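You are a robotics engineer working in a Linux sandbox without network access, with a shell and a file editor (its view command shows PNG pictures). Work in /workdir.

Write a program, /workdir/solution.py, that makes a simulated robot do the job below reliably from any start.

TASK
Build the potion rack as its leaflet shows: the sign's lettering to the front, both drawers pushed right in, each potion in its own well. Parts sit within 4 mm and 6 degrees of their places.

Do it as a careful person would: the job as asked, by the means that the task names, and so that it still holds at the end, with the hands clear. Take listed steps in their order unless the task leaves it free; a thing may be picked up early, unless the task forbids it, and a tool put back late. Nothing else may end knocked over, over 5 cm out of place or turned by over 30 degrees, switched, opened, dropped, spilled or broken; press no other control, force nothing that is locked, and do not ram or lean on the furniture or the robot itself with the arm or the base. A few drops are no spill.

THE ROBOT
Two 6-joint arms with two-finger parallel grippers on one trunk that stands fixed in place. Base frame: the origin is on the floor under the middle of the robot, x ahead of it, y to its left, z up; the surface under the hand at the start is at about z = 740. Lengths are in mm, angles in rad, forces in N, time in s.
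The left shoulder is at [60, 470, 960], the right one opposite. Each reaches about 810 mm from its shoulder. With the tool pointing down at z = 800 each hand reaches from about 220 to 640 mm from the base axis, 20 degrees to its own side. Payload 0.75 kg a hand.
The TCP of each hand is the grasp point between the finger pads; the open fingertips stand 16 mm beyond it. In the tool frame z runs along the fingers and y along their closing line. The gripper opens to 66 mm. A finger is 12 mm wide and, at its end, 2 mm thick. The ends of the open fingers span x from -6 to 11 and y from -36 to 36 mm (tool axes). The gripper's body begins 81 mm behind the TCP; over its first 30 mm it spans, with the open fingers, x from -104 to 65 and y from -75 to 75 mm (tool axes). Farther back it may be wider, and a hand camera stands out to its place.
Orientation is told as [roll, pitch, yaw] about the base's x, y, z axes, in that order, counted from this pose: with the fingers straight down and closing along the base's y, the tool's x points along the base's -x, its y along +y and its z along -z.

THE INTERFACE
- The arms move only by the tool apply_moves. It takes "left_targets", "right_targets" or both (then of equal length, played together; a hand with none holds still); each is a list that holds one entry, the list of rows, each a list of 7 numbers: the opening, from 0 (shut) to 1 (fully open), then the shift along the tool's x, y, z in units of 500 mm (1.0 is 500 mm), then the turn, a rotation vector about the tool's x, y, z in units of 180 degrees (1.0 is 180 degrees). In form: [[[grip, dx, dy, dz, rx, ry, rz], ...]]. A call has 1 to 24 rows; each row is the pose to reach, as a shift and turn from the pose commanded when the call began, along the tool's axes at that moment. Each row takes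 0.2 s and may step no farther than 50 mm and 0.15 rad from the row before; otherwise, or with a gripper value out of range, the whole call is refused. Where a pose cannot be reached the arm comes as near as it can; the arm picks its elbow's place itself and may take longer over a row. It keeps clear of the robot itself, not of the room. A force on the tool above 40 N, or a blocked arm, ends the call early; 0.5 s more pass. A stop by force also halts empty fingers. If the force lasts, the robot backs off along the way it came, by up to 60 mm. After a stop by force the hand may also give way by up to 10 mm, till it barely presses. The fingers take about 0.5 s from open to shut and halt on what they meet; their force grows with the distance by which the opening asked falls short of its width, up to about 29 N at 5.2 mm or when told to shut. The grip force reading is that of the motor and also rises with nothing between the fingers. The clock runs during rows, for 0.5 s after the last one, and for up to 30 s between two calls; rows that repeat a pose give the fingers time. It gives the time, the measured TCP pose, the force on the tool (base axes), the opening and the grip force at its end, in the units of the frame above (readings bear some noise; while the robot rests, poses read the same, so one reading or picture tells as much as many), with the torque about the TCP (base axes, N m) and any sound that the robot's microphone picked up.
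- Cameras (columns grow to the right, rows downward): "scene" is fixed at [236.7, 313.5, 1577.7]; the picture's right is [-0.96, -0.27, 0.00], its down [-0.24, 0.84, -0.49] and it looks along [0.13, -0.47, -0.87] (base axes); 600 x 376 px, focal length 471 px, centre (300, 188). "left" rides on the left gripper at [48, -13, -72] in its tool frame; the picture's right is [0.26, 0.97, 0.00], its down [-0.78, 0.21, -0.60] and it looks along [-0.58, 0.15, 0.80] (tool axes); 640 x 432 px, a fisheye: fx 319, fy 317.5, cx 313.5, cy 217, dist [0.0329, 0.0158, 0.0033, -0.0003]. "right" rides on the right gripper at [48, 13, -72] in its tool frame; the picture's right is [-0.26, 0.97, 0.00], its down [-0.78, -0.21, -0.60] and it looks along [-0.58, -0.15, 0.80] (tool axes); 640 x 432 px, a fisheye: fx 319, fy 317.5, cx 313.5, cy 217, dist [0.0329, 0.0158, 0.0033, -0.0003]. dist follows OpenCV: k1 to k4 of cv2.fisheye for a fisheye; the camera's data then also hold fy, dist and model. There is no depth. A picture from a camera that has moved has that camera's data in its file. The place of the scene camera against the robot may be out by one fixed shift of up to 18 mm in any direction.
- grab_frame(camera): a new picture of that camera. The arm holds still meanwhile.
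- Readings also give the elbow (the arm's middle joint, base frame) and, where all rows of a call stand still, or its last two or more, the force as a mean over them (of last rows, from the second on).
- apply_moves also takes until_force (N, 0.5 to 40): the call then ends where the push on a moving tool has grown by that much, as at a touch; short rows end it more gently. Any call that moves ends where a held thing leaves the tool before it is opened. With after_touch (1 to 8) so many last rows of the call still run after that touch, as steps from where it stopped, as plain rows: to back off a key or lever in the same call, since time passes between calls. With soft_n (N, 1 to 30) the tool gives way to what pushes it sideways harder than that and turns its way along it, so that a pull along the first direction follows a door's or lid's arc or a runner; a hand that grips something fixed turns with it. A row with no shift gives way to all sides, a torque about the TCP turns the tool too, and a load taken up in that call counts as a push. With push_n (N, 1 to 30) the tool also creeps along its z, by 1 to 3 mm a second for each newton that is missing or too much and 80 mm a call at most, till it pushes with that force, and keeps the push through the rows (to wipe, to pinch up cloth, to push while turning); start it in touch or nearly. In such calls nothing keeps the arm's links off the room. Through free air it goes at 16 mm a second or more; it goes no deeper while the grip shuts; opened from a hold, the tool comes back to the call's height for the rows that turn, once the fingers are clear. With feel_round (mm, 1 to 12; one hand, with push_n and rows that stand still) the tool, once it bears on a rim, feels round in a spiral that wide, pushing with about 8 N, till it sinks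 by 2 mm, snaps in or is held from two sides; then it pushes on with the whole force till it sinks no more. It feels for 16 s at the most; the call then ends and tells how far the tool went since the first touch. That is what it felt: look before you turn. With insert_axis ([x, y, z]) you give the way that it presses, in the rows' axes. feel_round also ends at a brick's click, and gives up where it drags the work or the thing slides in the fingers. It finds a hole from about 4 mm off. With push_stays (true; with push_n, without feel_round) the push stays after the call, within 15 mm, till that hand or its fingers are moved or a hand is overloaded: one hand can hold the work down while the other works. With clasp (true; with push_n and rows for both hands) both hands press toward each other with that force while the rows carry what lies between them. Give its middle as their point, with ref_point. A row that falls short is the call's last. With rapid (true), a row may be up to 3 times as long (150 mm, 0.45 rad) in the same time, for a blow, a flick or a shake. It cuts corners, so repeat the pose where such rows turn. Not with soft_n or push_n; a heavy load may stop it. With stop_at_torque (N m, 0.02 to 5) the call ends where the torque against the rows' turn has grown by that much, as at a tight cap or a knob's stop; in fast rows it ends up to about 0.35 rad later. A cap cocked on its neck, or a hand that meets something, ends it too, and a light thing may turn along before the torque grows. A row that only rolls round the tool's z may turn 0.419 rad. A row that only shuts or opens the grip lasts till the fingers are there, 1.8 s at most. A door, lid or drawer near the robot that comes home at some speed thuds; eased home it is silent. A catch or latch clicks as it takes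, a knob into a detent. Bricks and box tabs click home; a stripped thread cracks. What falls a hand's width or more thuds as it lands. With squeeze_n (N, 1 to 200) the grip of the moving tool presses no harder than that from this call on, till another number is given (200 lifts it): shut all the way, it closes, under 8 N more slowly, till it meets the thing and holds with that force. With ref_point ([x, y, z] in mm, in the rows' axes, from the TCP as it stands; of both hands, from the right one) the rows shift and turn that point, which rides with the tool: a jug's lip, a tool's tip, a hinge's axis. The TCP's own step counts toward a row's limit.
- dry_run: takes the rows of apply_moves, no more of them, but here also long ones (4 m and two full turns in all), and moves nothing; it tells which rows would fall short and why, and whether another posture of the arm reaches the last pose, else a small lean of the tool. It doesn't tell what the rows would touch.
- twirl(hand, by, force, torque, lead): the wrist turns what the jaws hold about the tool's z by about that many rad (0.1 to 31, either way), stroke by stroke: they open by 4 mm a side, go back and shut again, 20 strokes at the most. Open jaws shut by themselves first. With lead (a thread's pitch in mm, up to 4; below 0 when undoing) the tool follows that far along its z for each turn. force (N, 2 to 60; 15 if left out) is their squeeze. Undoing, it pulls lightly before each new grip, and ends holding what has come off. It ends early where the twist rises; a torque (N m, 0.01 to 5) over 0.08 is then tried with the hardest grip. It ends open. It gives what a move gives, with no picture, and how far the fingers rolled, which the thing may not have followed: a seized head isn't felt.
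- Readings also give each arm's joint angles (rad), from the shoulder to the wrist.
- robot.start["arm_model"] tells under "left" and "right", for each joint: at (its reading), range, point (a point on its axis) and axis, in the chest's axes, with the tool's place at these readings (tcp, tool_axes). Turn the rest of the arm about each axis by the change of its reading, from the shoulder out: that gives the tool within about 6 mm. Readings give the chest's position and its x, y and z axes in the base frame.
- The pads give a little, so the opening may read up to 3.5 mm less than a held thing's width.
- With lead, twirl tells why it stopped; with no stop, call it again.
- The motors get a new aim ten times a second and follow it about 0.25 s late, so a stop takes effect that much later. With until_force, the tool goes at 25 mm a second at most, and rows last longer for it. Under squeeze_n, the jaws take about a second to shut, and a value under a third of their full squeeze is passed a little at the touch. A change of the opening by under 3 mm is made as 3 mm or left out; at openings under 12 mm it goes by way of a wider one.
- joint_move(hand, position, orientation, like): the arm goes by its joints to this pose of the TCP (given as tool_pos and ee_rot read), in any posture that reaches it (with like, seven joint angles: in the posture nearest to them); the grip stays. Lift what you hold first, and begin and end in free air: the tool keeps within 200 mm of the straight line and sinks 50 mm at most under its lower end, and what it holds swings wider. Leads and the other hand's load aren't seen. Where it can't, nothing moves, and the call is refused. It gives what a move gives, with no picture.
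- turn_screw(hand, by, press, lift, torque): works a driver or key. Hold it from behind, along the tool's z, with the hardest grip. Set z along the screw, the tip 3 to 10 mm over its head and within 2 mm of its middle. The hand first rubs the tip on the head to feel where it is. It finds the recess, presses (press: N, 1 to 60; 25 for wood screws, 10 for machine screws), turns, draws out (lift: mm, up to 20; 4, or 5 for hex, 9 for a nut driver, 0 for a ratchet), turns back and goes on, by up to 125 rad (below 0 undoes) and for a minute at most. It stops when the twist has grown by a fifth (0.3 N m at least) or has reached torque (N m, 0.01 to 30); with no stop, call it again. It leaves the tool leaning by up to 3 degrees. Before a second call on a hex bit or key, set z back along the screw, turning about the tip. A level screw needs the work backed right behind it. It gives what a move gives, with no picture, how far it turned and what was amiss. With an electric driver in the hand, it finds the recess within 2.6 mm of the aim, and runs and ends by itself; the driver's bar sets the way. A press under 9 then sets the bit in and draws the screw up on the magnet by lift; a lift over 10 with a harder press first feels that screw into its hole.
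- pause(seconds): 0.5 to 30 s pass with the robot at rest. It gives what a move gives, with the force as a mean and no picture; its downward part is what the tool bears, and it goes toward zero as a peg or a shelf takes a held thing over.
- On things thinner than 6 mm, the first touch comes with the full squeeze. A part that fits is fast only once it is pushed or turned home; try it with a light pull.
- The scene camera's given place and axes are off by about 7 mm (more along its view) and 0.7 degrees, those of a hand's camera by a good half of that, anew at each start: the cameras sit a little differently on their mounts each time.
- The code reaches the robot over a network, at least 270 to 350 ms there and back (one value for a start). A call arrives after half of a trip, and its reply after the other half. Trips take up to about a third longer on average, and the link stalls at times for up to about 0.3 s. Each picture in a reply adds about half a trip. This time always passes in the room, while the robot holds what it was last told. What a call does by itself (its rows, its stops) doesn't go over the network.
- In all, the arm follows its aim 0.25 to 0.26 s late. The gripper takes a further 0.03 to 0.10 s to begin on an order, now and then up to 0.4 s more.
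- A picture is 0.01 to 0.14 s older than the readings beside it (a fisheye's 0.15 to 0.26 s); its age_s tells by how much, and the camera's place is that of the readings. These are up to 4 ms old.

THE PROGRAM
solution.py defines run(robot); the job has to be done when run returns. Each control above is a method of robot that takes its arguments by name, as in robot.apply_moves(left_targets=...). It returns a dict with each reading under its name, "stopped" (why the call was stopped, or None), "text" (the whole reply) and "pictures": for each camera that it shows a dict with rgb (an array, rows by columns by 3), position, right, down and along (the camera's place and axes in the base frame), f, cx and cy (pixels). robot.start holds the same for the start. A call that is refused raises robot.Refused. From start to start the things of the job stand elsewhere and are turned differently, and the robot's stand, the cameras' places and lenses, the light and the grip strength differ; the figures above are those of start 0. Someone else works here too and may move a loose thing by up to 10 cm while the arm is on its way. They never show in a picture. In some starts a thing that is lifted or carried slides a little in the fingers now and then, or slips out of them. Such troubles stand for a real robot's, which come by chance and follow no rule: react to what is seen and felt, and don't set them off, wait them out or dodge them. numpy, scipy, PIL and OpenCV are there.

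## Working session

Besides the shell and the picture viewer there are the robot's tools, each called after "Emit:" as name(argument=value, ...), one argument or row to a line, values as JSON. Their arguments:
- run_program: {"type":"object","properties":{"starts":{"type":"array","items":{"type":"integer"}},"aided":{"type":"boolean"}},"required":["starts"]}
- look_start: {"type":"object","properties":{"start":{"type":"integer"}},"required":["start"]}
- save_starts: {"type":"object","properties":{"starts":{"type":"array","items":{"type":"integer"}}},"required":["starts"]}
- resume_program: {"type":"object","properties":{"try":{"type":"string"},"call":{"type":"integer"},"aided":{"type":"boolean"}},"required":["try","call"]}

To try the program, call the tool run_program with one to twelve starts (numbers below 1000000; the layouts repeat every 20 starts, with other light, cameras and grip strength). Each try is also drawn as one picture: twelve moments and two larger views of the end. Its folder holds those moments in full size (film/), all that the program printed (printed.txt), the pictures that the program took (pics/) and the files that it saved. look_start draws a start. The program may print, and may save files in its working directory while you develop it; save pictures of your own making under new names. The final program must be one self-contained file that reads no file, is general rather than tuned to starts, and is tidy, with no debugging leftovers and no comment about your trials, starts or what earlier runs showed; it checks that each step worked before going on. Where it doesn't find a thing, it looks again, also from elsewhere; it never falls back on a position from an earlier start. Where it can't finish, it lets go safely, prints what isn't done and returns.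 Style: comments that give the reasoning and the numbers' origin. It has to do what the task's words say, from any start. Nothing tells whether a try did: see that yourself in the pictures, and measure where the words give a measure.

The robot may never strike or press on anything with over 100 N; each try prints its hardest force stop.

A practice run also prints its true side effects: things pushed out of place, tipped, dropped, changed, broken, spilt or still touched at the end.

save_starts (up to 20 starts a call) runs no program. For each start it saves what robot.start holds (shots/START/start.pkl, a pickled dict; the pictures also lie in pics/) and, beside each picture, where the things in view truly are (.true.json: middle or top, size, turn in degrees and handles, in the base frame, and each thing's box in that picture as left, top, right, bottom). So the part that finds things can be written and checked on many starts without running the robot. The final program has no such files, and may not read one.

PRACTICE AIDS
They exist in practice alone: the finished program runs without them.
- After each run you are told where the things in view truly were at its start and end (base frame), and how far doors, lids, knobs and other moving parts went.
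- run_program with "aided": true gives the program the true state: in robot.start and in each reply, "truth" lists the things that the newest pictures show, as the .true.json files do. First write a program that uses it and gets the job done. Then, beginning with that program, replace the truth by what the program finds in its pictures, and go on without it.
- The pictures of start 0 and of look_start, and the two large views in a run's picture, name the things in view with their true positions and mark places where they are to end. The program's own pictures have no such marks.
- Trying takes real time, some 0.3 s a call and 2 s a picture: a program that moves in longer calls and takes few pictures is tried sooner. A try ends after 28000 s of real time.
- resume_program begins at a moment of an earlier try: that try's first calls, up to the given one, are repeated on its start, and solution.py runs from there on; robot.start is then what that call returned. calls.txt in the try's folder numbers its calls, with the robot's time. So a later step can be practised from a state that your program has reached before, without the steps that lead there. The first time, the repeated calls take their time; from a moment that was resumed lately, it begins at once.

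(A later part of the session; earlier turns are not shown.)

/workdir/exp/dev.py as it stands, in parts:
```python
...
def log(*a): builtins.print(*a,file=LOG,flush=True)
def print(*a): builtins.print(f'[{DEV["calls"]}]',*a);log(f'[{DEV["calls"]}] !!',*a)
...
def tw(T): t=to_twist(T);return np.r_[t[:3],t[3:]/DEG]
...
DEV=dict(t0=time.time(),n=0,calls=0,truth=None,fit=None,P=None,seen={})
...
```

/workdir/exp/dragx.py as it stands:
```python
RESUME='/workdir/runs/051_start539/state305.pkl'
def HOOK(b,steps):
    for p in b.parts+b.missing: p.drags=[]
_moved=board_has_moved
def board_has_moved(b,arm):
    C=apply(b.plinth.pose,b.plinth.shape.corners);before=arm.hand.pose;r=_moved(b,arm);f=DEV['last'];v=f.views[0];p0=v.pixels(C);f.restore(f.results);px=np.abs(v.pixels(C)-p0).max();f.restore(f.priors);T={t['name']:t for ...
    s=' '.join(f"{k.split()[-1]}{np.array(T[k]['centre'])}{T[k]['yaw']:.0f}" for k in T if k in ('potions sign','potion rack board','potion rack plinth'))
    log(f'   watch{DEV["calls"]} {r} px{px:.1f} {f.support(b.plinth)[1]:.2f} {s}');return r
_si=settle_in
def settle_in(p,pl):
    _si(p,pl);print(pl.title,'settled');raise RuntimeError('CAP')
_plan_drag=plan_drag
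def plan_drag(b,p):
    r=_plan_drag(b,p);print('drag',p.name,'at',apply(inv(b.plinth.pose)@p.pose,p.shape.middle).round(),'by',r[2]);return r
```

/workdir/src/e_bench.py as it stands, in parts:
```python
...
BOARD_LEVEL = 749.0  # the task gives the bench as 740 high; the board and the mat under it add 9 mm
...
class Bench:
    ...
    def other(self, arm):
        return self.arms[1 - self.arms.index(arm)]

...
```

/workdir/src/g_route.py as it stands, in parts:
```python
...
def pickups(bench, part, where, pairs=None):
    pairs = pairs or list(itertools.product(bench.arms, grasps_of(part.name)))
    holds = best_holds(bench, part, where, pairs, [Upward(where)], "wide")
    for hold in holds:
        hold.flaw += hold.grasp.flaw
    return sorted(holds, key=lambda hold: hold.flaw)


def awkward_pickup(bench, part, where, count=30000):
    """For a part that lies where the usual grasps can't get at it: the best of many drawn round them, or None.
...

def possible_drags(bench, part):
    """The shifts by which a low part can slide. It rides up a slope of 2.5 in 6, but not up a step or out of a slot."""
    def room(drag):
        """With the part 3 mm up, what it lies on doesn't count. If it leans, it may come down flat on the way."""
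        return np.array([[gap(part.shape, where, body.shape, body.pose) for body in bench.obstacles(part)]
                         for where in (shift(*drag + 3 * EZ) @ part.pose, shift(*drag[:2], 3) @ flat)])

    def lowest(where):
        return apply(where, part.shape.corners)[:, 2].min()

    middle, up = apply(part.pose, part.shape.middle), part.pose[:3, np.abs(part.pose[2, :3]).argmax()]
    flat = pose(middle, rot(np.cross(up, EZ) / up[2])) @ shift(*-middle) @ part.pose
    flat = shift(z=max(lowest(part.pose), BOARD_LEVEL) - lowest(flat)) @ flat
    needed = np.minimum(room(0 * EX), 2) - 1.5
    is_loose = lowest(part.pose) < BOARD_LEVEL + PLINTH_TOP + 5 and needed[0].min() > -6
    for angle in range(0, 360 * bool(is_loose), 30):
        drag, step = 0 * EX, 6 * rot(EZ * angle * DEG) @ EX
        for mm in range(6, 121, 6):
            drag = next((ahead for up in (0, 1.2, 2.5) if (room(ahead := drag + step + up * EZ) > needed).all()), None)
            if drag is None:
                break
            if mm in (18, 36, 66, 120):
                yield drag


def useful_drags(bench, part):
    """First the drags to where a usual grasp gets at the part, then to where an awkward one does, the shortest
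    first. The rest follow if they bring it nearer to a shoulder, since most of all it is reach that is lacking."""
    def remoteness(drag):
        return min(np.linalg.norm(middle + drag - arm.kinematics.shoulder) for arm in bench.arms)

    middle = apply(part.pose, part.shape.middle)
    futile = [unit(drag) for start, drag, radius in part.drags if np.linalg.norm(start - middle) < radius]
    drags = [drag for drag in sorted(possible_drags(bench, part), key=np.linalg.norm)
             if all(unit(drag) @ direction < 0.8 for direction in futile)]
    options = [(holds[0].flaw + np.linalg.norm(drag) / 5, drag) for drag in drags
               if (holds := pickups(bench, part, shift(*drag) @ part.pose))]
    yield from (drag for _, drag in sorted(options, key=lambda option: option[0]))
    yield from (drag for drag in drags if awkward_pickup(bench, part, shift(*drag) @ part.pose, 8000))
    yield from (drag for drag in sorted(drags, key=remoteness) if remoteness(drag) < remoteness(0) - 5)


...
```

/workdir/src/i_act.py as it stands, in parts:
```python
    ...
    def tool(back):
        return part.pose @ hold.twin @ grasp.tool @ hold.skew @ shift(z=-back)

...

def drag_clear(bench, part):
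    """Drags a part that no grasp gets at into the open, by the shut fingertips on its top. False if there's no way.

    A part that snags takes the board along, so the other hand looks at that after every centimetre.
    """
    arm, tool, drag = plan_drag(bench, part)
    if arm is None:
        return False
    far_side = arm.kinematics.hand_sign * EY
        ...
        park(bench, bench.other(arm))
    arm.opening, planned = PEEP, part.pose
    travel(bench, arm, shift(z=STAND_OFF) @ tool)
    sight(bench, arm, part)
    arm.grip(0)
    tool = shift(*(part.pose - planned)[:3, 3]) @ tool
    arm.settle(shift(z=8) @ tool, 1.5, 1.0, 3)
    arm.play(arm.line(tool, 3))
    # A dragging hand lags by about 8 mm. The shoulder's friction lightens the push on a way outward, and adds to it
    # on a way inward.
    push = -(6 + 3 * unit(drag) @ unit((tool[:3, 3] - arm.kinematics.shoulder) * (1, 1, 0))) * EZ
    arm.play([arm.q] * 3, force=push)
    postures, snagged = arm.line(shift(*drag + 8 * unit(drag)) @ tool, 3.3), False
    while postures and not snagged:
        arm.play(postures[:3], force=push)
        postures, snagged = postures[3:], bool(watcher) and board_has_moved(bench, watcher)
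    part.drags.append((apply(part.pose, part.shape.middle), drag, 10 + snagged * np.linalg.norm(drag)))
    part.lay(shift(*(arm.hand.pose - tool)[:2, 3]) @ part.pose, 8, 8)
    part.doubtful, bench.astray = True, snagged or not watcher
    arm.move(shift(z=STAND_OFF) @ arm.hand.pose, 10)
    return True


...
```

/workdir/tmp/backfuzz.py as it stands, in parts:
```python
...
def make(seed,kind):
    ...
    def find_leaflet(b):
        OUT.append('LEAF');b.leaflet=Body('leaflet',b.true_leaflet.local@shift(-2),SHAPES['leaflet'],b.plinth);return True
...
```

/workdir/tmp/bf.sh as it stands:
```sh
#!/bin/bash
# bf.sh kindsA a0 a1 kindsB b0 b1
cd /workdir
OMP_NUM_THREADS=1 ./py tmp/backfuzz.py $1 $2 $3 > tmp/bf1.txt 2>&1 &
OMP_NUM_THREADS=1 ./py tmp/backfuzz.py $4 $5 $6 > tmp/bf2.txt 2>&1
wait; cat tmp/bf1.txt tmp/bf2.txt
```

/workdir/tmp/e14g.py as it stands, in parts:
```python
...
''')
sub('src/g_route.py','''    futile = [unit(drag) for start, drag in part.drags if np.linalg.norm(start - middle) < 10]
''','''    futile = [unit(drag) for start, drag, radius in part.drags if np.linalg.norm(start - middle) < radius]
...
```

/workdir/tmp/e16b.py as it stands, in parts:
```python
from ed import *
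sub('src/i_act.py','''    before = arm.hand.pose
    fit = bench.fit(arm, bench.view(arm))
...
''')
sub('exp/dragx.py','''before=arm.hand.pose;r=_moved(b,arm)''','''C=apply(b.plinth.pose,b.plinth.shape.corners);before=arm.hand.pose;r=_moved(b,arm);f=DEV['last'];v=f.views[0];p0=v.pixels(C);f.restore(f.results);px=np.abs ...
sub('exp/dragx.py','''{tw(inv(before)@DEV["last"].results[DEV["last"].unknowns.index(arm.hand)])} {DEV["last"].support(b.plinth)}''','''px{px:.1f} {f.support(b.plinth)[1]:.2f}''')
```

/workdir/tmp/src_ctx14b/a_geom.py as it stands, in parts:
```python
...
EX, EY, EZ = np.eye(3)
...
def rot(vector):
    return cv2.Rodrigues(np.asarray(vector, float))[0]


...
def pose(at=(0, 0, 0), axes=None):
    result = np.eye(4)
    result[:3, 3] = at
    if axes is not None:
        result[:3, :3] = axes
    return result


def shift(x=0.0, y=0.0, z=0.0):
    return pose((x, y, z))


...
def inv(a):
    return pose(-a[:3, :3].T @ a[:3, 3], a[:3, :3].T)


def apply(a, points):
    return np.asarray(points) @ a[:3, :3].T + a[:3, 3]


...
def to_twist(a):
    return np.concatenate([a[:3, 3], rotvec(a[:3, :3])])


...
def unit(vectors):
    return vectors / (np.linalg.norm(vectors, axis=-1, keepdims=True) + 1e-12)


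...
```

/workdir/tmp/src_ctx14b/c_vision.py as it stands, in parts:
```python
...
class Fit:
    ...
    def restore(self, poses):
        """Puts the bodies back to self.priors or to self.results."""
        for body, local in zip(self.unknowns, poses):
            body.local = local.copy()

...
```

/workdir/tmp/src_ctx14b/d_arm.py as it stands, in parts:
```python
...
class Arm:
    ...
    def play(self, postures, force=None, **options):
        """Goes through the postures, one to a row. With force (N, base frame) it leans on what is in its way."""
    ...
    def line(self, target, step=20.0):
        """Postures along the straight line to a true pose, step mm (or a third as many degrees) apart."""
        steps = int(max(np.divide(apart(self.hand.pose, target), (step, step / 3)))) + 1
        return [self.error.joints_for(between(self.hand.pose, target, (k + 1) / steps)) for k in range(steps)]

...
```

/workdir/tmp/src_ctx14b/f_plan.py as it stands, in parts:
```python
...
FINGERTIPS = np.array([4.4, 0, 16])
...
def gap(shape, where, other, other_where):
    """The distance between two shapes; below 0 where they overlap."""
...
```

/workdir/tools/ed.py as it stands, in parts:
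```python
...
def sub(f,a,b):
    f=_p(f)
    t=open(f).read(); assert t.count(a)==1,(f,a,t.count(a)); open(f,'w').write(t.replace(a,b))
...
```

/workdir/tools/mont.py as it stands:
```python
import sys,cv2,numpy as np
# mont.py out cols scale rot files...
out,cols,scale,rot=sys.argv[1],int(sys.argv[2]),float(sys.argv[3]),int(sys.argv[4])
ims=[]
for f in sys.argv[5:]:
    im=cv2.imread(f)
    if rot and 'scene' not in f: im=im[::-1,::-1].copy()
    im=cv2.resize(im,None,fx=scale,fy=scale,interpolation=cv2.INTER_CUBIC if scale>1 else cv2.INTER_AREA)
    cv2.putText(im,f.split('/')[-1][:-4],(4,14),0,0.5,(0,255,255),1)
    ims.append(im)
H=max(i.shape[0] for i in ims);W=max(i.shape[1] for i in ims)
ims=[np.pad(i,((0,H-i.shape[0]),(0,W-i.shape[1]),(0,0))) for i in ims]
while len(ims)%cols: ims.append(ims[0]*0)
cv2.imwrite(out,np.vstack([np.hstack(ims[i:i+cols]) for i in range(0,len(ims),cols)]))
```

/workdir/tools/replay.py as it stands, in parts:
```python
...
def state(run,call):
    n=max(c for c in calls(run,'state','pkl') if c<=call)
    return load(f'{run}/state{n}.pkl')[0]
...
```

```bash
cd /workdir && cat > tmp/e16c.py <<'EOF'
from ed import *
s=open('src/i_act.py').read()
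a=s.index('def board_has_moved');b=s.index('def drag_clear')
s=s[:a]+'''def plinth_in_picture(bench, arm):
    """The pixels of the plinth's corners in a new picture of that hand."""
    view = bench.view(arm)
    fit = bench.fit(arm, view)
    pixels = view.pixels(apply(bench.plinth.pose, bench.plinth.shape.corners))
    fit.restore(fit.priors)
    return pixels


'''+s[b:]
open('src/i_act.py','w').write(s)
sub('src/i_act.py','''    postures, snagged = arm.line(shift(*drag + 8 * unit(drag)) @ tool, 3.3), False
    while postures and not snagged:
        arm.play(postures[:3], force=push)
        postures, snagged = postures[3:], bool(watcher) and board_has_moved(bench, watcher)
''','''    postures, snagged = arm.line(shift(*drag + 8 * unit(drag)) @ tool, 3.3), False
    at_rest = watcher and plinth_in_picture(bench, watcher)
    while postures and not snagged:
        arm.play(postures[:3], force=push)
        postures = postures[3:]
        snagged = bool(watcher) and np.abs(plinth_in_picture(bench, watcher) - at_rest).max() > 3  # about 4 mm
''')
s=open('exp/dragx.py').read()
a=s.index('_moved=');b=s.index('_si=')
s=s[:a]+'''_pip=plinth_in_picture
def plinth_in_picture(b,arm):
    r=_pip(b,arm);T={t['name']:t for t in DEV['truth']};o=b.other(arm)
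    if DEV.get('pc',0)<DEV['calls']-2: DEV['p0']=r
    DEV['pc']=DEV['calls']
    s=' '.join(f"{k.split()[-1]}{np.array(T[k]['centre'])}{T[k]['yaw']:.0f}" for k in T if k in ('potions sign','potion rack board'))
    log(f'   watch{DEV["calls"]} px{np.abs(r-DEV["p0"]).max():.1f} tip{apply(o.hand.pose,FINGERTIPS)} F{o.force} {s}');return r
'''+s[b:]
open('exp/dragx.py','w').write(s)
EOF
./py tmp/e16c.py && ./py tools/build.py dev dragx
```

```text
3088 lines
```

Emit:
resume_program(
  try="051_start539",
  call=305,
  aided=true,
)

```text
start 539: the program ran to its end; ended at 1393 s after 158 calls; force stops 0; side effects: none; picture: runs/056_start539/film.png
truly, at the start (base frame, mm): stepped side middle [568.0, 176.0, 831.0], turned 0.0 degrees; bottle tread middle [405.0, 188.0, 756.0], turned -44.0 degrees; herb drawer middle [472.0, -251.0, 766.0], turned -80.0 degrees; stepped side middle [508.0, 164.0, 831.0], turned -180.0 degrees; bottle tread middle [321.0, -152.0, 756.0], turned 79.0 degrees; herb drawer middle [472.0, -348.0, 766.0], turned -105.0 degrees; drawer divider middle [538.0, 68.0, 773.0], turned -90.0 degrees; potions sign middle [571.0, -302.0, 769.0], turned -90.0 degrees; red potion middle [378.0, -327.0, 774.0], turned -90.0 degrees; yellow potion middle [397.0, -236.0, 774.0], turned 5.0 degrees; blue potion middle [368.0, -380.0, 774.0], turned 83.0 degrees; green potion middle [353.0, -271.0, 774.0], turned -90.0 degrees; potion rack plinth middle [478.0, -80.0, 764.0], turned -90.0 degrees; potion rack board middle [453.0, -80.0, 750.0], turned -90.0 degrees; potion rack leaflet middle [741.0, -169.0, 873.0], turned -96.0 degrees
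truly, at the end (base frame, mm): stepped side middle [484.0, -145.0, 837.0], turned -90.0 degrees; bottle tread middle [493.0, -79.0, 854.0], turned -90.0 degrees; herb drawer middle [471.0, -251.0, 766.0], turned -80.0 degrees; stepped side middle [483.0, -13.0, 837.0], turned -90.0 degrees; bottle tread middle [449.0, -79.0, 812.0], turned 90.0 degrees; herb drawer middle [472.0, -348.0, 766.0], turned -105.0 degrees; drawer divider middle [465.0, -79.0, 780.0], turned 90.0 degrees; potions sign middle [606.0, -290.0, 751.0], turned -88.0 degrees; red potion middle [378.0, -327.0, 774.0], turned -90.0 degrees; yellow potion middle [397.0, -236.0, 774.0], turned 5.0 degrees; blue potion middle [368.0, -380.0, 774.0], turned 83.0 degrees; green potion middle [353.0, -271.0, 774.0], turned -90.0 degrees; tea towel middle [598.0, -553.0, 760.0], its own corners [[592.0, -685.0, 741.0], [658.0, -571.0, 742.0], [541.0, -448.0, 741.0], [571.0, -637.0, 759.0]], 23% lying open
[326] drag sign at [ 128. -214.    3.] by [ -0. -18.   0.]
[358] drag sign at [ 126. -224.    4.] by [ 0. 36.  0.]
[395] drag sign at [ 130. -201.    2.] by [ -0.  -18.    1.2]
[426] drag sign at [ 129. -210.    3.] by None
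[426] no hand can get at the sign
[438] drag sign at [ 129. -210.    3.] by None
[438] no hand can get at the sign
[450] drag sign at [ 129. -210.    2.] by None
[450] no hand can get at the sign
[462] drag sign at [ 129. -210.    2.] by None
[462] giving up no hand can get at the sign
[463] real 617 s
```

```bash
cd /workdir; grep -v awkward_pickup runs/056_start539/log.txt | cut -c1-200 | grep "watch\|drag" | head -40; ls runs/056_start539/*.pkl | tr '\n' ' '
```

```text
[326] drag_clear sign
[326] !! drag sign at [ 128. -214.    3.] by [ -0. -18.   0.]
   watch338 px0.0 tip[ 606.6 -288.9  756.5] F[ 2.4  0.5 12.9] sign[ 606. -293.  751.]-87 board[453. -80. 750.]-90
   watch340 px0.1 tip[ 606.4 -289.1  756.3] F[ 4.8  5.6 16.1] sign[ 606. -293.  752.]-87 board[453. -80. 750.]-90
   watch342 px0.2 tip[ 605.2 -292.6  756.6] F[ 7.3  7.8 13.3] sign[ 605. -296.  752.]-87 board[453. -80. 750.]-90
   watch344 px0.3 tip[ 604.1 -297.1  756.6] F[ 6.9  9.1 14.1] sign[ 604. -301.  752.]-87 board[453. -80. 750.]-90
[358] drag_clear sign
[358] !! drag sign at [ 126. -224.    4.] by [ 0. 36.  0.]
   watch371 px0.0 tip[ 601.7 -299.4  756.2] F[ 3.3  2.  13.5] sign[ 603. -304.  752.]-88 board[453. -80. 750.]-90
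   watch373 px0.1 tip[ 601.7 -299.3  755.9] F[-7.  -4.4 17.5] sign[ 603. -304.  752.]-88 board[453. -80. 750.]-90
   watch375 px0.3 tip[ 602.9 -298.3  755.9] F[-7.9 -8.2 17.5] sign[ 604. -302.  752.]-88 board[453. -80. 750.]-90
   watch377 px0.3 tip[ 605.  -292.9  755.9] F[-4.7 -9.1 17.1] sign[ 606. -297.  752.]-88 board[453. -80. 750.]-90
   watch379 px0.4 tip[ 606.1 -282.7  755.9] F[-5.8 -9.7 17.9] sign[ 607. -287.  752.]-88 board[453. -80. 750.]-90
   watch381 px0.5 tip[ 606.9 -275.7  755.9] F[-3.5 -8.6 16. ] sign[ 608. -280.  752.]-88 board[453. -80. 750.]-90
[395] drag_clear sign
[395] !! drag sign at [ 130. -201.    2.] by [ -0.  -18.    1.2]
   watch406 px0.0 tip[ 606.6 -276.5  755.4] F[ 3.9  1.6 16.5] sign[ 608. -280.  752.]-88 board[453. -80. 750.]-90
   watch408 px0.1 tip[ 606.3 -276.8  755.5] F[ 8.1  6.3 14.4] sign[ 608. -280.  752.]-88 board[453. -80. 750.]-90
   watch410 px0.2 tip[ 605.  -279.8  755.6] F[ 7.2  8.7 13.5] sign[ 607. -283.  752.]-88 board[453. -80. 750.]-90
   watch412 px0.2 tip[ 604.  -284.8  755.5] F[ 5.   9.3 14.3] sign[ 605. -288.  752.]-88 board[453. -80. 750.]-90
[426] drag_clear sign
[426] !! drag sign at [ 129. -210.    3.] by None
[438] drag_clear sign
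[438] !! drag sign at [ 129. -210.    3.] by None
[450] drag_clear sign
[450] !! drag sign at [ 129. -210.    2.] by None
[462] drag_clear sign
[462] !! drag sign at [ 129. -210.    2.] by None
runs/056_start539/state305.pkl runs/056_start539/state345.pkl runs/056_start539/state382.pkl runs/056_start539/state413.pkl runs/056_start539/state426.pkl runs/056_start539/state438.pkl runs/056_start539/state450.pkl 
```

```bash
cd /workdir && ls runs/056_start539/fit* | tr '\n' ' ' | sed 's/runs\/056_start539\///g'; ./py tools/mont.py tmp/m.png 2 0.7 0 runs/056_start539/fit0318.jpg runs/056_start539/fit0320.jpg runs/056_start539/fit0332.jpg runs/056_start539/fit0329.jpg 2>&1 | tail -1
```

```text
fit0309.jpg fit0314.jpg fit0316.jpg fit0318.jpg fit0320.jpg fit0323.jpg fit0326.jpg fit0329.jpg fit0332.jpg fit0348.jpg fit0350.jpg fit0352.jpg fit0355.jpg fit0358.jpg fit0361.jpg fit0364.jpg fit0385.jpg fit0387.jpg fit0389.jpg fit0392.jpg fit0395.jpg fit0398.jpg fit0401.jpg fit0416.jpg fit0418.jpg fit0420.jpg fit0423.jpg fit0426.jpg fit0428.jpg fit0430.jpg fit0432.jpg fit0435.jpg fit0438.jpg fit0440.jpg fit0442.jpg fit0444.jpg fit0447.jpg fit0450.jpg fit0452.jpg fit0454.jpg fit0456.jpg fit0459.jpg fit0462.jpg 
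```

View /workdir/tmp/m.png

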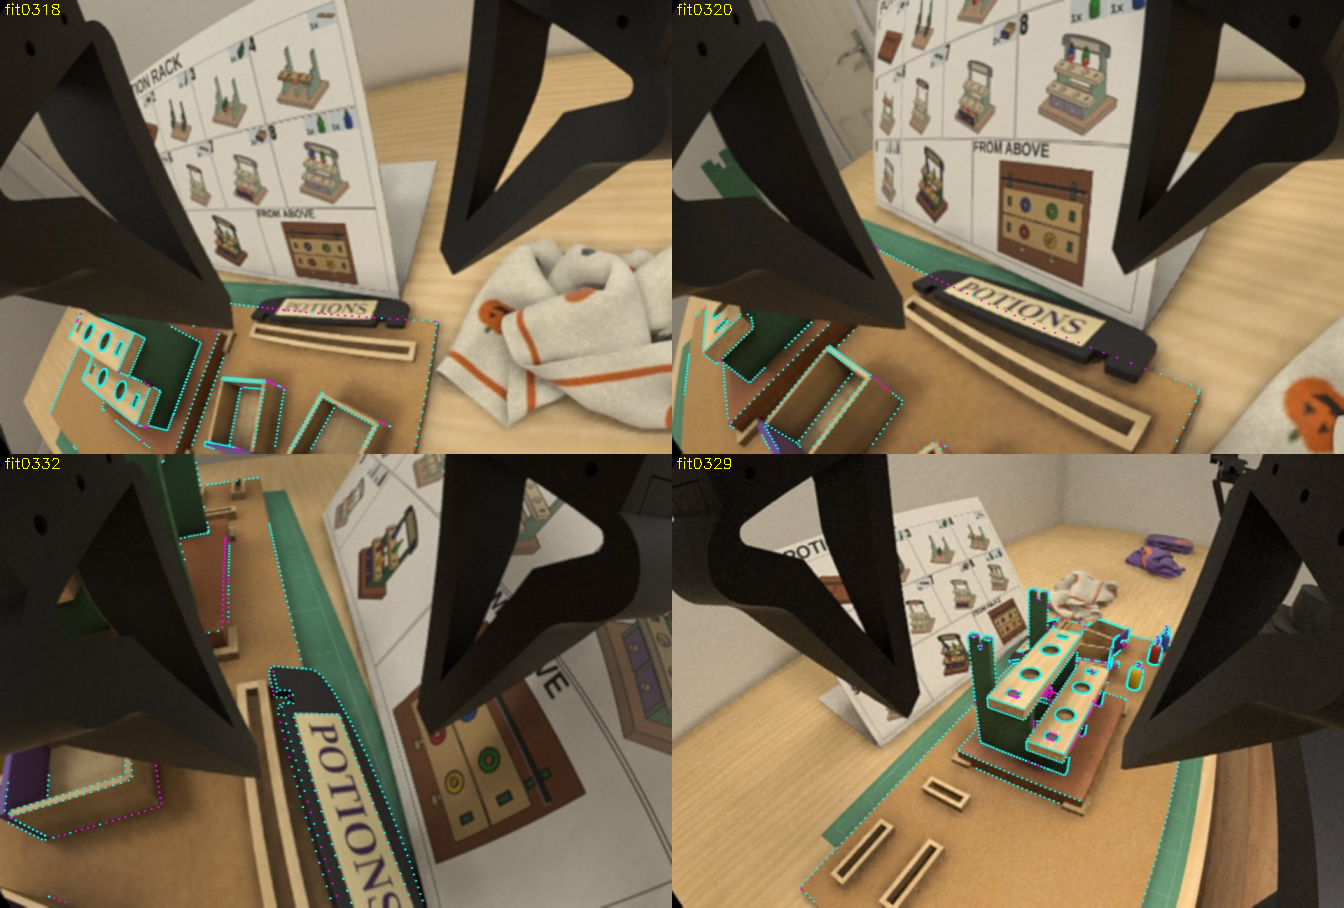

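```bash
cd /workdir && cat tools/replay.py | head -40; cat > tmp/d5.py <<'EOF'
import sys,time
from replay import *
b,_=state('056_start539',426)[:2] if isinstance(state('056_start539',426),tuple) else (state('056_start539',426),0)
EOF
cat tmp/d3.py
```

```text
"""Offline access to a dev run: state(run, call) -> bench at the last checkpoint; pic(run, call) -> (arm name, picture)."""
from off import *
import builtins,re,sys
builtins.CLASSES=globals()
def calls(run,pre,ext): return sorted(int(re.search(pre+r'(\d+)',f).group(1)) for f in glob.glob(f'{run}/{pre}*.{ext}'))
def load(path,robot=None):
    class Up(pickle.Unpickler):
        def persistent_load(s,p): return robot if p[0]=='robot' else {**SHAPES,**FINGER_SHAPES}[p[1]]
    return Up(open(path,'rb')).load()
def state(run,call):
    n=max(c for c in calls(run,'state','pkl') if c<=call)
    return load(f'{run}/state{n}.pkl')[0]
def pic(run,call):
    fs=sorted((f for f in glob.glob(run+'/pics/*.png') if '/000_' not in f),key=lambda f:int(f.split('/')[-1].split('_')[0]));k=[int(l.split()[0]) for l in open(run+'/calls.txt') if 'grab_frame' in l].index(call)
    p=json.load(open(fs[k][:-3]+'json'));p['rgb']=cv2.imread(fs[k])[...,::-1].copy()
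    return ('left' if 'left' in os.path.basename(fs[k]) else 'right'),p
def draw(view,edges=None,scale=1.5,flip=True):
    im=cv2.resize(np.clip(view.rgb[...,::-1],0,255).astype('u1'),None,fx=scale,fy=scale,interpolation=cv2.INTER_CUBIC)
    if edges is not None and len(edges.owner):
        off=edges.offsets();pl,w,_=edges.match(off,0.8)
        for p,ww in zip(edges.pixels+off[:,None]*edges.across,w):
            cv2.circle(im,tuple(((p+.5)*scale*16-8).astype(int)),16 if scale<2.5 else 28,(255,255,0) if ww>0.45 else (255,0,255),-1,cv2.LINE_AA,4)
    return im[::-1,::-1].copy() if flip else im
def grid(ims,cols,path):
    ims=list(ims);H=max(i.shape[0] for i in ims);W=max(i.shape[1] for i in ims)
    ims=[np.pad(i,((0,H-i.shape[0]),(0,W-i.shape[1]),(0,0))) for i in ims]
    while len(ims)%cols: ims.append(ims[0]*0)
    cv2.imwrite(path,np.vstack([np.hstack(ims[i:i+cols]) for i in range(0,len(ims),cols)]))
from replay import *
import l_stock
run='runs/045_start421'
b=state(run,490)
for p in b.parts+b.missing: p.drags=[]
name,pc=pic(run,498);arm=[a for a in b.arms if a.name==name][0]
class R:
    def grab_frame(s,camera): return {'pictures':{camera:pc}}
b.robot=R();b.arms=[arm,b.other(arm)]
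cam=pose(pc['position'],np.column_stack([pc['right'],pc['down'],pc['along']]))
s0=pickle.load(open('shots/1/start.pkl','rb'));a0=Arm(type('F',(),{'start':s0})(),name)
arm.q=arm.kinematics.joints(cam@inv(a0.camera.local));arm.hand.local=arm.error.true_pose(arm.q);arm.set_fingers(66)
l_stock.go_to_see=lambda b,arms,*a:arms[0] is arm
import copy
e0=copy.deepcopy(arm.error);poses=[(p,p.local.copy(),p.doubt) for p in b.parts]
for k in range(4):
    arm.error=copy.deepcopy(e0)
    for p,l,d in poses: p.local,p.doubt=l.copy(),d
    t=time.time();l_stock.regain_bearings(b);f=b.fit(arm,b.view(arm,pc));print(f.support(*b.landmarks),(arm.error.state-e0.state)[12:15],time.time()-t)
```

```bash
cd /workdir && cat > tmp/d5.py <<'EOF'
from replay import *
import g_route
b=state('runs/056_start539',426)
p=[p for p in b.parts if p.name=='sign'][0]
print(to_twist(inv(b.plinth.pose)@p.pose),b.leaflet.local[:3,3],b.plinth.pose[:3,3])
t=time.time();ds=list(possible_drags(b,p));print(time.time()-t)
for d in ds:
    t=time.time();h=awkward_pickup(b,p,shift(*d)@p.pose,8000);h2=pickups(b,p,shift(*d)@p.pose)
    print(d.round(),h and (round(h.flaw,1),h.grasp.pinch.round()),h2 and round(h2[0].flaw,1),round(time.time()-t,1))
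# laid flat
middle, up = apply(p.pose, p.shape.middle), p.pose[:3, np.abs(p.pose[2, :3]).argmax()]
flat = pose(middle, rot(np.cross(up, EZ) / up[2])) @ shift(*-middle) @ p.pose
flat = shift(z=BOARD_LEVEL - apply(flat,p.shape.corners)[:,2].min()) @ flat
for dx in (0,-3,-6):
  for dy in (0,-20,-40,40):
    W=shift(dx,dy)@flat
    h=awkward_pickup(b,p,W,8000);h2=pickups(b,p,W)
    print('flat',dx,dy,gap(p.shape,shift(z=2)@W,b.board.shape,b.board.pose).round(1),h and (round(h.flaw,1),h.grasp.pinch.round()),h2 and round(h2[0].flaw,1))
EOF
./py tmp/d5.py; sed -n '/^def surroundings_solids/,/^def finger/p' src/b_shapes.py
```

```text
[ 110.4 -211.    10.7   -0.     2.     0. ] [166.7 -80.3  -9. ] [482.6 -73.4 749. ]
0.09776997566223145
[ 0. 18.  0.] None [] 1.7
[ 0. 36.  0.] None [] 1.1
[ 0. 66.  0.] None [] 1.1
[  0. 120.   0.] None [] 1.1
[ -0. -18.   0.] None [] 1.4
[ -0. -36.   0.] None [] 1.4
flat 0 0 2.0 None []
flat 0 -20 2.0 None []
flat 0 -40 2.0 None []
flat 0 40 2.0 None []
flat -3 0 1.8 None []
flat -3 -20 1.6 None []
flat -3 -40 1.8 (np.float64(14.6), array([ -5., -78.,  16.])) []
flat -3 40 2.0 None []
flat -6 0 -1.2 None []
flat -6 -20 -1.4 None []
flat -6 -40 -1.2 None []
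flat -6 40 -0.2 None []
def surroundings_solids():
    """Room that is left alone, in the rack's frame: the bench and a towel's place."""
    return [box((-260, 420), (-700, 700), (-60, -9), "wood"), box((40, 240), (-640, -345), (-9, 70), "wood")]


def leaflet_solids(width):
    """The room of the leaflet, from the middle of its foot: an A3 card that leans back by 1 in 2."""
    return [(*(box((z / 2, 280), about(0, width), (z, z), "wood")[0] for z in (0, 280)), "wood")]


def stand_solids():
    """The robot's own stand and the arms' bases, from between the shoulders.

    The robot keeps its hands off an edge that is 115 mm ahead and 127 below; 10 mm are added to spare.
    """
    return [box((-400, 125), (-800, 800), (-300, -117), "black"),
            *(box((-100, 100), about(y, 200), (-117, 60), "black") for y in (-470, 470))]


def finger_solids(side):
```

```bash
cd /workdir && grep -v awkward_pickup runs/052_start539/log.txt | cut -c1-190 | grep "drag\|seek\|pick_up\|!!\|hand_over\|put_down" | sed -n 21,50p
```

```text
   drag369 [-57.2  33.   18.6] push4 give1.77 gone42.5 lag10.6 z14.7 F[14.2 -0.2  1.7] Fd-11.5 sign[ 577. -293.  752.]-92 board[437. -75. 750.]-92
   drag371 [-57.2  33.   18.6] push4 give1.76 gone47.2 lag8.8 z15.6 F[14.5  0.5  1.2] Fd-11.5 sign[ 573. -293.  752.]-92 board[435. -74. 750.]-93
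   drag373 [-57.2  33.   18.6] push4 give1.76 gone49.7 lag9.2 z16.4 F[13.6  0.3  1.8] Fd-10.7 sign[ 571. -293.  752.]-93 board[433. -74. 750.]-93
   drag375 [-57.2  33.   18.6] push4 give1.76 gone53.0 lag8.9 z17.4 F[12.8  0.9  0.6] Fd-10.1 sign[ 568. -293.  752.]-93 board[431. -73. 750.]-93
   drag377 [-57.2  33.   18.6] push4 give1.76 gone56.6 lag8.2 z18.3 F[12.5  0.3  0.7] Fd-10.1 sign[ 565. -293.  752.]-93 board[429. -73. 750.]-94
   drag379 [-57.2  33.   18.6] push4 give1.76 gone59.1 lag8.6 z19.2 F[12.2  0.3 -0.2] Fd-10.1 sign[ 562. -293.  752.]-94 board[427. -72. 750.]-94
   drag381 [-57.2  33.   18.6] push4 give1.75 gone61.7 lag9.0 z19.7 F[13.   1.1  0.2] Fd-10.3 sign[ 560. -293.  752.]-94 board[425. -72. 750.]-94
   drag383 [-57.2  33.   18.6] push4 give1.75 gone65.2 lag8.5 z20.7 F[12.4  1.1 -1.2] Fd-10.1 sign[ 556. -293.  752.]-94 board[423. -71. 750.]-94
   drag385 [-57.2  33.   18.6] push4 give1.75 gone68.4 lag8.2 z21.4 F[12.9  1.1 -1.2] Fd-10.5 sign[ 554. -293.  752.]-94 board[421. -71. 750.]-95
   seek sign (True, 170) True [ 103.  -213.     7.     0.1   92.7   -0.5] err[-3.1 -2.1  3. ] 6s
   seek sign (True, 35) True [ 103.7 -213.4    5.7    0.1   91.9   -0.4] err[-2.4 -2.5  2.1] 13s
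[408] drag_clear sign
   drag417 [15.6  9.   0. ] push9 give1.24 gone0.3 lag3.1 z-0.1 F[-2.3 -1.6 16.6] Fd-2.8 sign[ 553. -293.  752.]-94 board[421. -71. 750.]-95
   drag419 [15.6  9.   0. ] push9 give1.23 gone1.4 lag4.8 z-0.1 F[-6.3 -3.9 20.1] Fd-7.4 sign[ 554. -293.  752.]-94 board[421. -71. 750.]-95
   drag421 [15.6  9.   0. ] push9 give1.22 gone3.2 lag5.8 z-0.0 F[-7.2 -4.7 20. ] Fd-8.6 sign[ 555. -293.  751.]-94 board[421. -71. 750.]-95
   drag423 [15.6  9.   0. ] push9 give1.21 gone6.7 lag5.1 z0.6 F[-5.  -4.9 19.4] Fd-6.8 sign[ 558. -292.  750.]-94 board[421. -71. 750.]-95
   drag425 [15.6  9.   0. ] push9 give1.21 gone9.2 lag5.4 z1.5 F[-6.1 -4.4 17.7] Fd-7.5 sign[ 561. -291.  749.]-94 board[421. -71. 750.]-95
   drag427 [15.6  9.   0. ] push9 give1.20 gone11.4 lag6.1 z2.0 F[-9.3 -4.3 20. ] Fd-10.2 sign[ 563. -290.  749.]-95 board[421. -71. 750.]-95
   drag429 [15.6  9.   0. ] push9 give1.19 gone13.9 lag6.5 z2.7 F[-7.7 -4.8 18.3] Fd-9.1 sign[ 565. -289.  748.]-95 board[421. -71. 750.]-95
   drag431 [15.6  9.   0. ] push9 give1.18 gone16.9 lag6.3 z3.0 F[-7.4 -4.9 18.3] Fd-8.9 sign[ 566. -289.  748.]-95 board[421. -71. 750.]-95
   drag433 [15.6  9.   0. ] push9 give1.18 gone19.4 lag6.6 z4.0 F[-7.8 -4.9 18.6] Fd-9.2 sign[ 566. -289.  748.]-95 board[421. -71. 750.]-95
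   seek sign (True, 170) True [ 117.6 -207.1    5.6    0.4  107.     0.3] err[-1.9 -1.3  0.7] 7s
   seek sign (True, 35) True [ 117.6 -207.4    6.5    0.2  107.    -0.2] err[-1.9 -1.6  1.6] 12s
[456] pick_up sign R 3.9 p[ -3 -81 16] z[-3 -2 -9] cam[-1 10 -2] str634
[473] hand_over sign [276.9  68.3 927.7] L 0.0 p[ 0 24 26] z[-5 -6 -6] cam[-7 -1 7] str436
[518] !! sign settled
[518] !! CAP
[518] !! real 427 s
```

```bash
cd /workdir && cat > tmp/e16d.py <<'EOF'
from ed import *
s=open('src/g_route.py').read();o=open('tmp/src_ctx14b/g_route.py').read()
cut=lambda t:(t.index('def possible_drags'),t.index('def useful_drags'))
a,b=cut(s);c,d=cut(o)
open('src/g_route.py','w').write(s[:a]+o[c:d]+s[b:])
s=open('src/i_act.py').read()
a=s.index('    # A dragging hand lags by about');b=s.index('    part.drags.append')
s=s[:a]+'''    # The shoulder's friction lightens the push on a way outward, and adds to it on a way inward.
    push = -(6 + 3 * unit(drag) @ unit((tool[:3, 3] - arm.kinematics.shoulder) * (1, 1, 0))) * EZ
    arm.play([arm.q] * 3, force=push)
    at_rest = watcher and plinth_in_picture(bench, watcher)
    postures, snagged = arm.line(shift(*drag + 20 * unit(drag)) @ tool, 3.3), False  # the hand lags by up to 2 cm
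    while postures and not snagged and (arm.hand.pose - tool)[:3, 3] @ drag < drag @ drag:
        arm.play(postures[:3], force=push)
        postures = postures[3:]
        snagged = bool(watcher) and np.abs(plinth_in_picture(bench, watcher) - at_rest).max() > 3  # about 4 mm
'''+s[b:]
open('src/i_act.py','w').write(s)
EOF
./py tmp/e16d.py; cat tmp/dropfuzz.py | sed -n 1,200p | grep -n "drag" 
```

```text
88:_drag=drag_clear
89:def drag_clear(b,p):
90:    ok=_drag(b,p);OUT.append(f'DRAG {p.name}' if ok else 'nodrag');return ok
```

```bash
cd /workdir && cat tmp/dropfuzz.py
```

```text
"""Offline: a part falls near where it was lifted; does the planner get it into its place?"""
import sys
args=sys.argv[1:];sys.argv=sys.argv[:1]
exec(open('/workdir/tmp/sim.py').read().split("if __name__")[0])
import io,contextlib
from scipy.optimize import minimize
def leaflet_body(b,r):
    T=shift(r.uniform(150,200),r.uniform(-90,70),-9)@turn(EZ,r.uniform(-8,8))
    rings=[box((x,x+3),(-200,200),(z,z),'wood')[0] for x,z in((0,0),(140,270))]
    return Body('leaflet',T,Shape([],[(*rings,'wood')]),b.plinth)
BENCH=Shape([],[box((-230,600),(-900,900),(-60,-9),'wood')])
def rest(b,p,T,r,hold=0.0006):
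    obs=[(o.shape,o.pose) for o in b.things if o is not p and o.parent is not b.arms[0].hand and o.parent is not b.arms[1].hand]+[(BENCH,b.plinth.pose),(b.leaflet.shape,b.leaflet.pose)]
    com=p.shape.wires.mean(0)
    def pen(T):
        e=0;c=apply(T,p.shape.middle)
        for s,W in obs:
            if np.linalg.norm(apply(W,s.middle)-c)>s.radius+p.shape.radius: continue
            R=inv(W)@T
            for A,B,M in (p.shape,s,R),(s,p.shape,inv(R)):
                q=apply(M,A.wires);q=q[((q>B.low)&(q<B.high)).all(1)]
                if len(q): e+=(np.minimum(B.gaps(q).min(1),0)**2).sum()
        return e
    def lower(T):
        while pen(T)>0.3: T=shift(z=3)@T
        while pen(shift(z=-1)@T)<0.3: T=shift(z=-1)@T
        return T
    for it in range(60):  # quasi-static roll: small random turns and slides that lower the middle
        if it==0: T=lower(T);step=8.
        c=apply(T,com);best=(c[2]-0.02,None)
        for _ in range(10):
            U=shift(*r.normal(0,step/8,2))@pose(c,rot(r.normal(0,step*DEG,3)*(1,1,.3)))@shift(*-c)@T
            lo,hi=-step*2,step*2
            if pen(shift(z=hi)@U)>0.3: continue
            for _ in range(7):
                m=(lo+hi)/2
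                if pen(shift(z=m)@U)>0.3: lo=m
                else: hi=m
            U=shift(z=hi)@U
            if apply(U,com)[2]<best[0]: best=(apply(U,com)[2],U)
        if best[1] is None:
            step/=2
            if step<0.4: break
        else: T=best[1];step=min(step*1.3,10)
    return T
def make(seed,kind):
    r=np.random.default_rng(seed);st=int(r.integers(20));b=setup(st);b.leaflet=leaflet_body(b,r)
    steps=leaflet_steps(b.plinth)
    places=[pl for s in steps for pl in (s if r.random()<.5 else s[::-1])]
    if kind=='side': places[:2]=steps[0][::-1] if r.random()<.7 else steps[0]
    k=r.choice([i for i,pl in enumerate(places) if pl.name.split()[-1]==kind])
    def next_part(pl):
        ps=[p for p in b.parts if p.name==pl.name and not p.place]
        return min(ps,key=lambda p:p.pose[0,3]+r.normal(0,20))
    for pl in places[:k]:
        p=next_part(pl);p.lay(pl.pose,.3,.3);settle_in(p,pl)
    pl=places[k];p=next_part(pl);p.origin=p.pose
    c=apply(p.pose,p.shape.middle);goal=apply(pl.pose,p.shape.middle)
    d=unit((goal-c)*(1,1,0))*min(r.exponential(25),150)+np.r_[r.normal(0,35 if kind=='potion' else 12,2),0]
    R=p.pose[:3,:3]
    if kind in('side','divider','sign'):
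        ax=R[:,1] if kind=='sign' else R[:,0];sg=r.choice((-1,1));R=rot(ax*sg*70*DEG)@R
        d=d+np.cross(ax*sg,EZ)*(p.shape.middle[2]*.9)
    elif r.random()<{'tread':.3,'drawer':.5,'potion':.95}[kind]:
        R=rot(R[:,0 if kind=='drawer' and r.random()<.5 else 1]*r.choice((-90,90,180) if kind!='potion' else (-90,90))*DEG)@R
    R=rot(r.normal(0,(6,6,180 if kind=='potion' else 18))*DEG)@R
    T=pose(c+d+EZ*60,R)@shift(*-p.shape.middle)
    p.lay(rest(b,p,T,r),.3,.3)
    step=next(s for s in steps if pl in s)
    return b,p,step,r,st
def trial(seed,kind):
    b,p,step,r,st=make(seed,kind)
    def show(): return f"mid{apply(inv(b.plinth.pose)@p.pose,p.shape.middle).round().astype(int).tolist()} x{(p.pose[:3,0]*10).round().astype(int).tolist()} z{(p.pose[:3,2]*10).round().astype(int).tolist()}".replace(' ','')
    head=f'{kind} {seed} L{st} {show()}';OUT.clear();t=time.time();res='LOOP'
    if gap(p.shape,shift(z=2)@p.pose,BENCH,b.plinth.pose)<0 or apply(inv(b.plinth.pose)@p.pose,p.shape.middle)[0]<-228: return print(head,'off the bench')
    for k in range(14):
        try: advance(b,[q for q in step if not q.part])
        except Mishap as e: OUT.append(f'!!{e}');[get_clear(b,a) for a in b.arms]
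        except Stuck as e: OUT.append(f'!!STUCK {e}');res='STUCK';break
        for q in b.parts:
            if q.doubtful and q.parent is None and not q.place:
                q.lay(rest(b,q,shift(z=3)@q.pose,r),.3,.3);q.doubtful=False
                if q is p: OUT.append('@'+show())
        if p.place: res='ok';break
    open(f'/workdir/tmp/fz/{kind}{seed}.txt','w').write(head+'\n'+'\n'.join(o for o in OUT if not re.match(r'\d+/',o)))
    acts=''.join({'PICK':'p','SEAT':'S','HAND':'h','PUT ':'u','DRAG':'d','AWKW':'a','LOWE':'l'}.get(o[:4],'!' if o[:2]=='!!' else '') for o in OUT)
    print(head,res,acts,f'{time.time()-t:.0f}s',flush=True)
_drag=drag_clear
def drag_clear(b,p):
    ok=_drag(b,p);OUT.append(f'DRAG {p.name}' if ok else 'nodrag');return ok
_awk=awkward_pickup
def awkward_pickup(b,p,w,*n):
    h=_awk(b,p,w,*n)
    if not n: OUT.append(f'AWKW {p.name}' if h else 'noawk')
    return h
def lower_to_touch(arm):
    OUT.append('LOWER');arm.play([arm.error.joints_for(shift(z=-LIFT)@arm.hand.pose)]);let_go(arm)
if __name__=='__main__':
    for seed in range(int(args[1]),int(args[2])):
        for kind in args[0].split(','): trial(seed,kind)
```

```bash
cd /workdir && sed -i 's/^_drag=drag_clear/def plinth_in_picture(b,a): return np.zeros(2)\n_drag=drag_clear/' tmp/dropfuzz.py && head -c 900 tmp/sim.py && (time timeout 560 tmp/bf.sh sign 0 14 sign 14 28) 2>&1 | cut -c1-120
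```

```text
"""Whole job with perfect kinematics and no pictures: tests the planners."""
import sys,re,glob
src=''.join(re.sub(r'^from [a-y]_\w+ import \*\n+','',open(f).read(),flags=re.M)+'\n' for f in sorted(glob.glob('/workdir/src/[a-y]_*.py')))
exec(compile(src,'sol','exec'))
import pickle,json,time
np.set_printoptions(precision=1,suppress=True,linewidth=200)
KIND={'stepped side':'side','drawer divider':'divider','bottle tread':'tread','herb drawer':'drawer','potions sign':'sign'}
def truthpose(t): return shift(t['centre'][0],t['centre'][1],t['foot_top_z'][0])@turn(EZ,t['yaw']+90)
def tw(T): t=to_twist(T);return np.r_[t[:3],t[3:]/DEG]
class Fake:
    def __init__(s,st): s.start=pickle.load(open(f'/workdir/shots/{st}/start.pkl','rb'))
def truth(st):
    th={}
    for c in ['scene','left','right']:
        for t in json.load(open(f'/workdir/shots/{st}/pics/000_{c}.true.json'))['things']: th[(t['nasign 0 L17 mid[113,-33,6]x[-2,0,-10]z[10,-2,-2] ok aphS 8s
sign 1 L9 mid[127,-222,3]x[0,0,-10]z[10,0,0] STUCK d!!!! 64s
sign 2 L16 mid[132,-7,1]x[3,0,10]z[-10,0,3] ok dd!!!aphS 63s
sign 3 L16 mid[149,-183,1]x[-2,0,10]z[-10,1,-2] ok daphhS 33s
sign 4 L14 mid[123,-8,3]x[-2,0,-10]z[10,-2,-2] ok d!daphS 48s
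sign 5 L13 mid[144,-150,-1]x[-2,0,-10]z[10,1,-2] ok dddaphS 55s
sign 6 L8 mid[139,-237,2]x[-1,0,-10]z[10,-2,-1] ok !!!aphhS 43s
sign 7 L18 mid[129,-1,3]x[0,0,-10]z[10,0,0] ok daphhS 26s
sign 8 L14 mid[125,-187,3]x[3,0,10]z[-9,1,3] ok daphS 16s
sign 9 L8 mid[141,-170,0]x[-2,0,-10]z[10,3,-2] ok aphhS 12s
sign 10 L15 mid[147,-217,9]x[8,1,-6]z[6,1,8] ok daphS 18s
sign 11 L2 mid[142,-85,-1]x[2,0,10]z[-10,1,2] ok dddddpuaphhS 98s
sign 12 L12 mid[129,-135,2]x[4,0,9]z[-9,0,4] ok aphhS 13s
sign 13 L17 mid[123,-122,3]x[0,0,-10]z[10,1,0] ok aphS 8s
sign 14 L3 mid[129,-193,3]x[0,0,-10]z[10,0,0] STUCK dd!!!! 52s
sign 15 L18 mid[149,-150,-6]x[0,0,-10]z[10,0,0] STUCK dd!!!! 65s
sign 16 L10 mid[114,-150,9]x[-4,0,-9]z[9,1,-4] ok aphhS 9s
sign 17 L14 mid[130,-99,2]x[-3,0,-10]z[10,0,-3] ok daphS 25s
sign 18 L17 mid[107,-65,3]x[0,0,10]z[-10,-1,0] ok aphS 7s
sign 19 L11 mid[133,-141,2]x[2,0,10]z[-9,-3,2] ok aphhS 10s
sign 20 L17 mid[140,-52,0]x[2,0,10]z[-10,1,2] ok dphS 12s
sign 21 L6 mid[138,-196,5]x[-1,1,-10]z[10,3,0] ok ddddpuaphS 68s
sign 22 L15 mid[144,-141,-1]x[2,0,10]z[-10,0,2] ok ddddphS 96s
sign 23 L0 mid[124,-115,4]x[-4,0,-9]z[9,0,-4] ok aphhS 9s
sign 24 L7 mid[109,-166,12]x[5,0,9]z[-9,-2,4] ok aphhS 8s
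sign 25 L10 mid[130,-97,2]x[4,0,9]z[-9,0,4] ok daphS 21s
sign 26 L17 mid[119,-112,9]x[3,1,10]z[-9,3,2] ok phS 2s
sign 27 L0 mid[120,-61,3]x[0,0,-10]z[10,0,0] ok phS 5s

real	8m31.084s
user	14m51.300s
sys	0m2.819s
```

```bash
cd /workdir && cat > tmp/why3.py <<'EOF'
import sys
aa=sys.argv[1:];sys.argv=sys.argv[:1]
exec(open('/workdir/tmp/backfuzz.py').read().split("if __name__=='__main__':\n    for seed")[0])
for x in aa:
    kind,seed=x.split(':');b,p,step,r,st=make(int(seed),kind);find_leaflet(b)
    print(x,'P',b.plinth.pose[:2,3],'leaf',tw(b.leaflet.local),'mid',apply(inv(b.plinth.pose)@p.pose,p.shape.middle))
    ob=b.obstacles
    for drop in ([],['leaflet'],['board'],['surroundings'],['leaflet','board'],None):
        b.obstacles=lambda but=None:[o for o in ob(but) if drop is not None and o.name not in drop]
        h=awkward_pickup(b,p,p.pose)
        print('  without',drop,h and (h.arm.name,round(h.flaw,1),h.grasp.pinch.round(),(p.pose@h.twin@h.grasp.tool@h.skew)[:3,2]))
EOF
./py tmp/why3.py sign:1 sign:14 sign:15; cat tmp/fz/sign1.txt tmp/fz/sign14.txt tmp/fz/sign15.txt | grep "@\|DRAG" | cut -c1-100
```

```text
sign:1 P [478.  70.] leaf [195.5 -67.2  -9.    0.    0.    7.2] mid [ 127.4 -222.3    2.9]
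  without [] None
  without ['leaflet'] None
  without ['board'] ('right', np.float64(1.9), array([ -3., -50.,  19.]), array([ 0.1,  0.2, -1. ]))
  without ['surroundings'] None
  without ['leaflet', 'board'] ('right', np.float64(1.5), array([-4.,  4., 20.]), array([ 0.1,  0.6, -0.8]))
  without None ('right', np.float64(0.1), array([  2., -39.,  19.]), array([ 0. ,  0.6, -0.8]))
sign:14 P [478.  20.] leaf [166.1  22.2  -9.    0.    0.    5.8] mid [ 128.6 -192.8    2.8]
  without [] None
  without ['leaflet'] None
  without ['board'] ('right', np.float64(0.4), array([-5., -3., 20.]), array([ 0.1,  0.6, -0.8]))
  without ['surroundings'] None
  without ['leaflet', 'board'] ('right', np.float64(0.8), array([ -3., -46.,  19.]), array([ 0. ,  0.3, -1. ]))
  without None ('right', np.float64(0.1), array([ 14., -78.,  16.]), array([-0. ,  0.5, -0.9]))
sign:15 P [ 478. -130.] leaf [188.8 -34.6  -9.    0.    0.   -7.3] mid [ 148.7 -150.2   -6. ]
  without [] None
  without ['leaflet'] None
  without ['board'] ('right', np.float64(12.8), array([-4., 54., 19.]), array([ 0.1,  0.4, -0.9]))
  without ['surroundings'] None
  without ['leaflet', 'board'] ('right', np.float64(6.0), array([ -4., -44.,  19.]), array([ 0., -0., -1.]))
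  without None ('right', np.float64(0.1), array([  4., -78.,  16.]), array([ 0. ,  0.3, -1. ]))
DRAG sign
@mid[128,-241,3]x[0,0,-10]z[10,0,0]
@mid[128,-241,3]x[0,0,-10]z[10,0,0]
@mid[128,-241,3]x[0,0,-10]z[10,0,0]
@mid[128,-241,3]x[0,0,-10]z[10,0,0]
DRAG sign
@mid[148,-184,-6]x[0,0,-10]z[10,0,0]
DRAG sign
@mid[147,-251,-6]x[0,0,-10]z[10,0,0]
@mid[147,-251,-6]x[0,0,-10]z[10,0,0]
@mid[147,-251,-6]x[0,0,-10]z[10,0,0]
@mid[147,-251,-6]x[0,0,-10]z[10,0,0]
DRAG sign
@mid[149,-217,-4]x[1,0,-10]z[10,0,1]
DRAG sign
@mid[149,-255,-6]x[0,0,-10]z[10,0,0]
@mid[149,-255,-6]x[0,0,-10]z[10,0,0]
@mid[149,-255,-6]x[0,0,-10]z[10,0,0]
@mid[149,-254,-6]x[0,0,-10]z[10,0,0]
```

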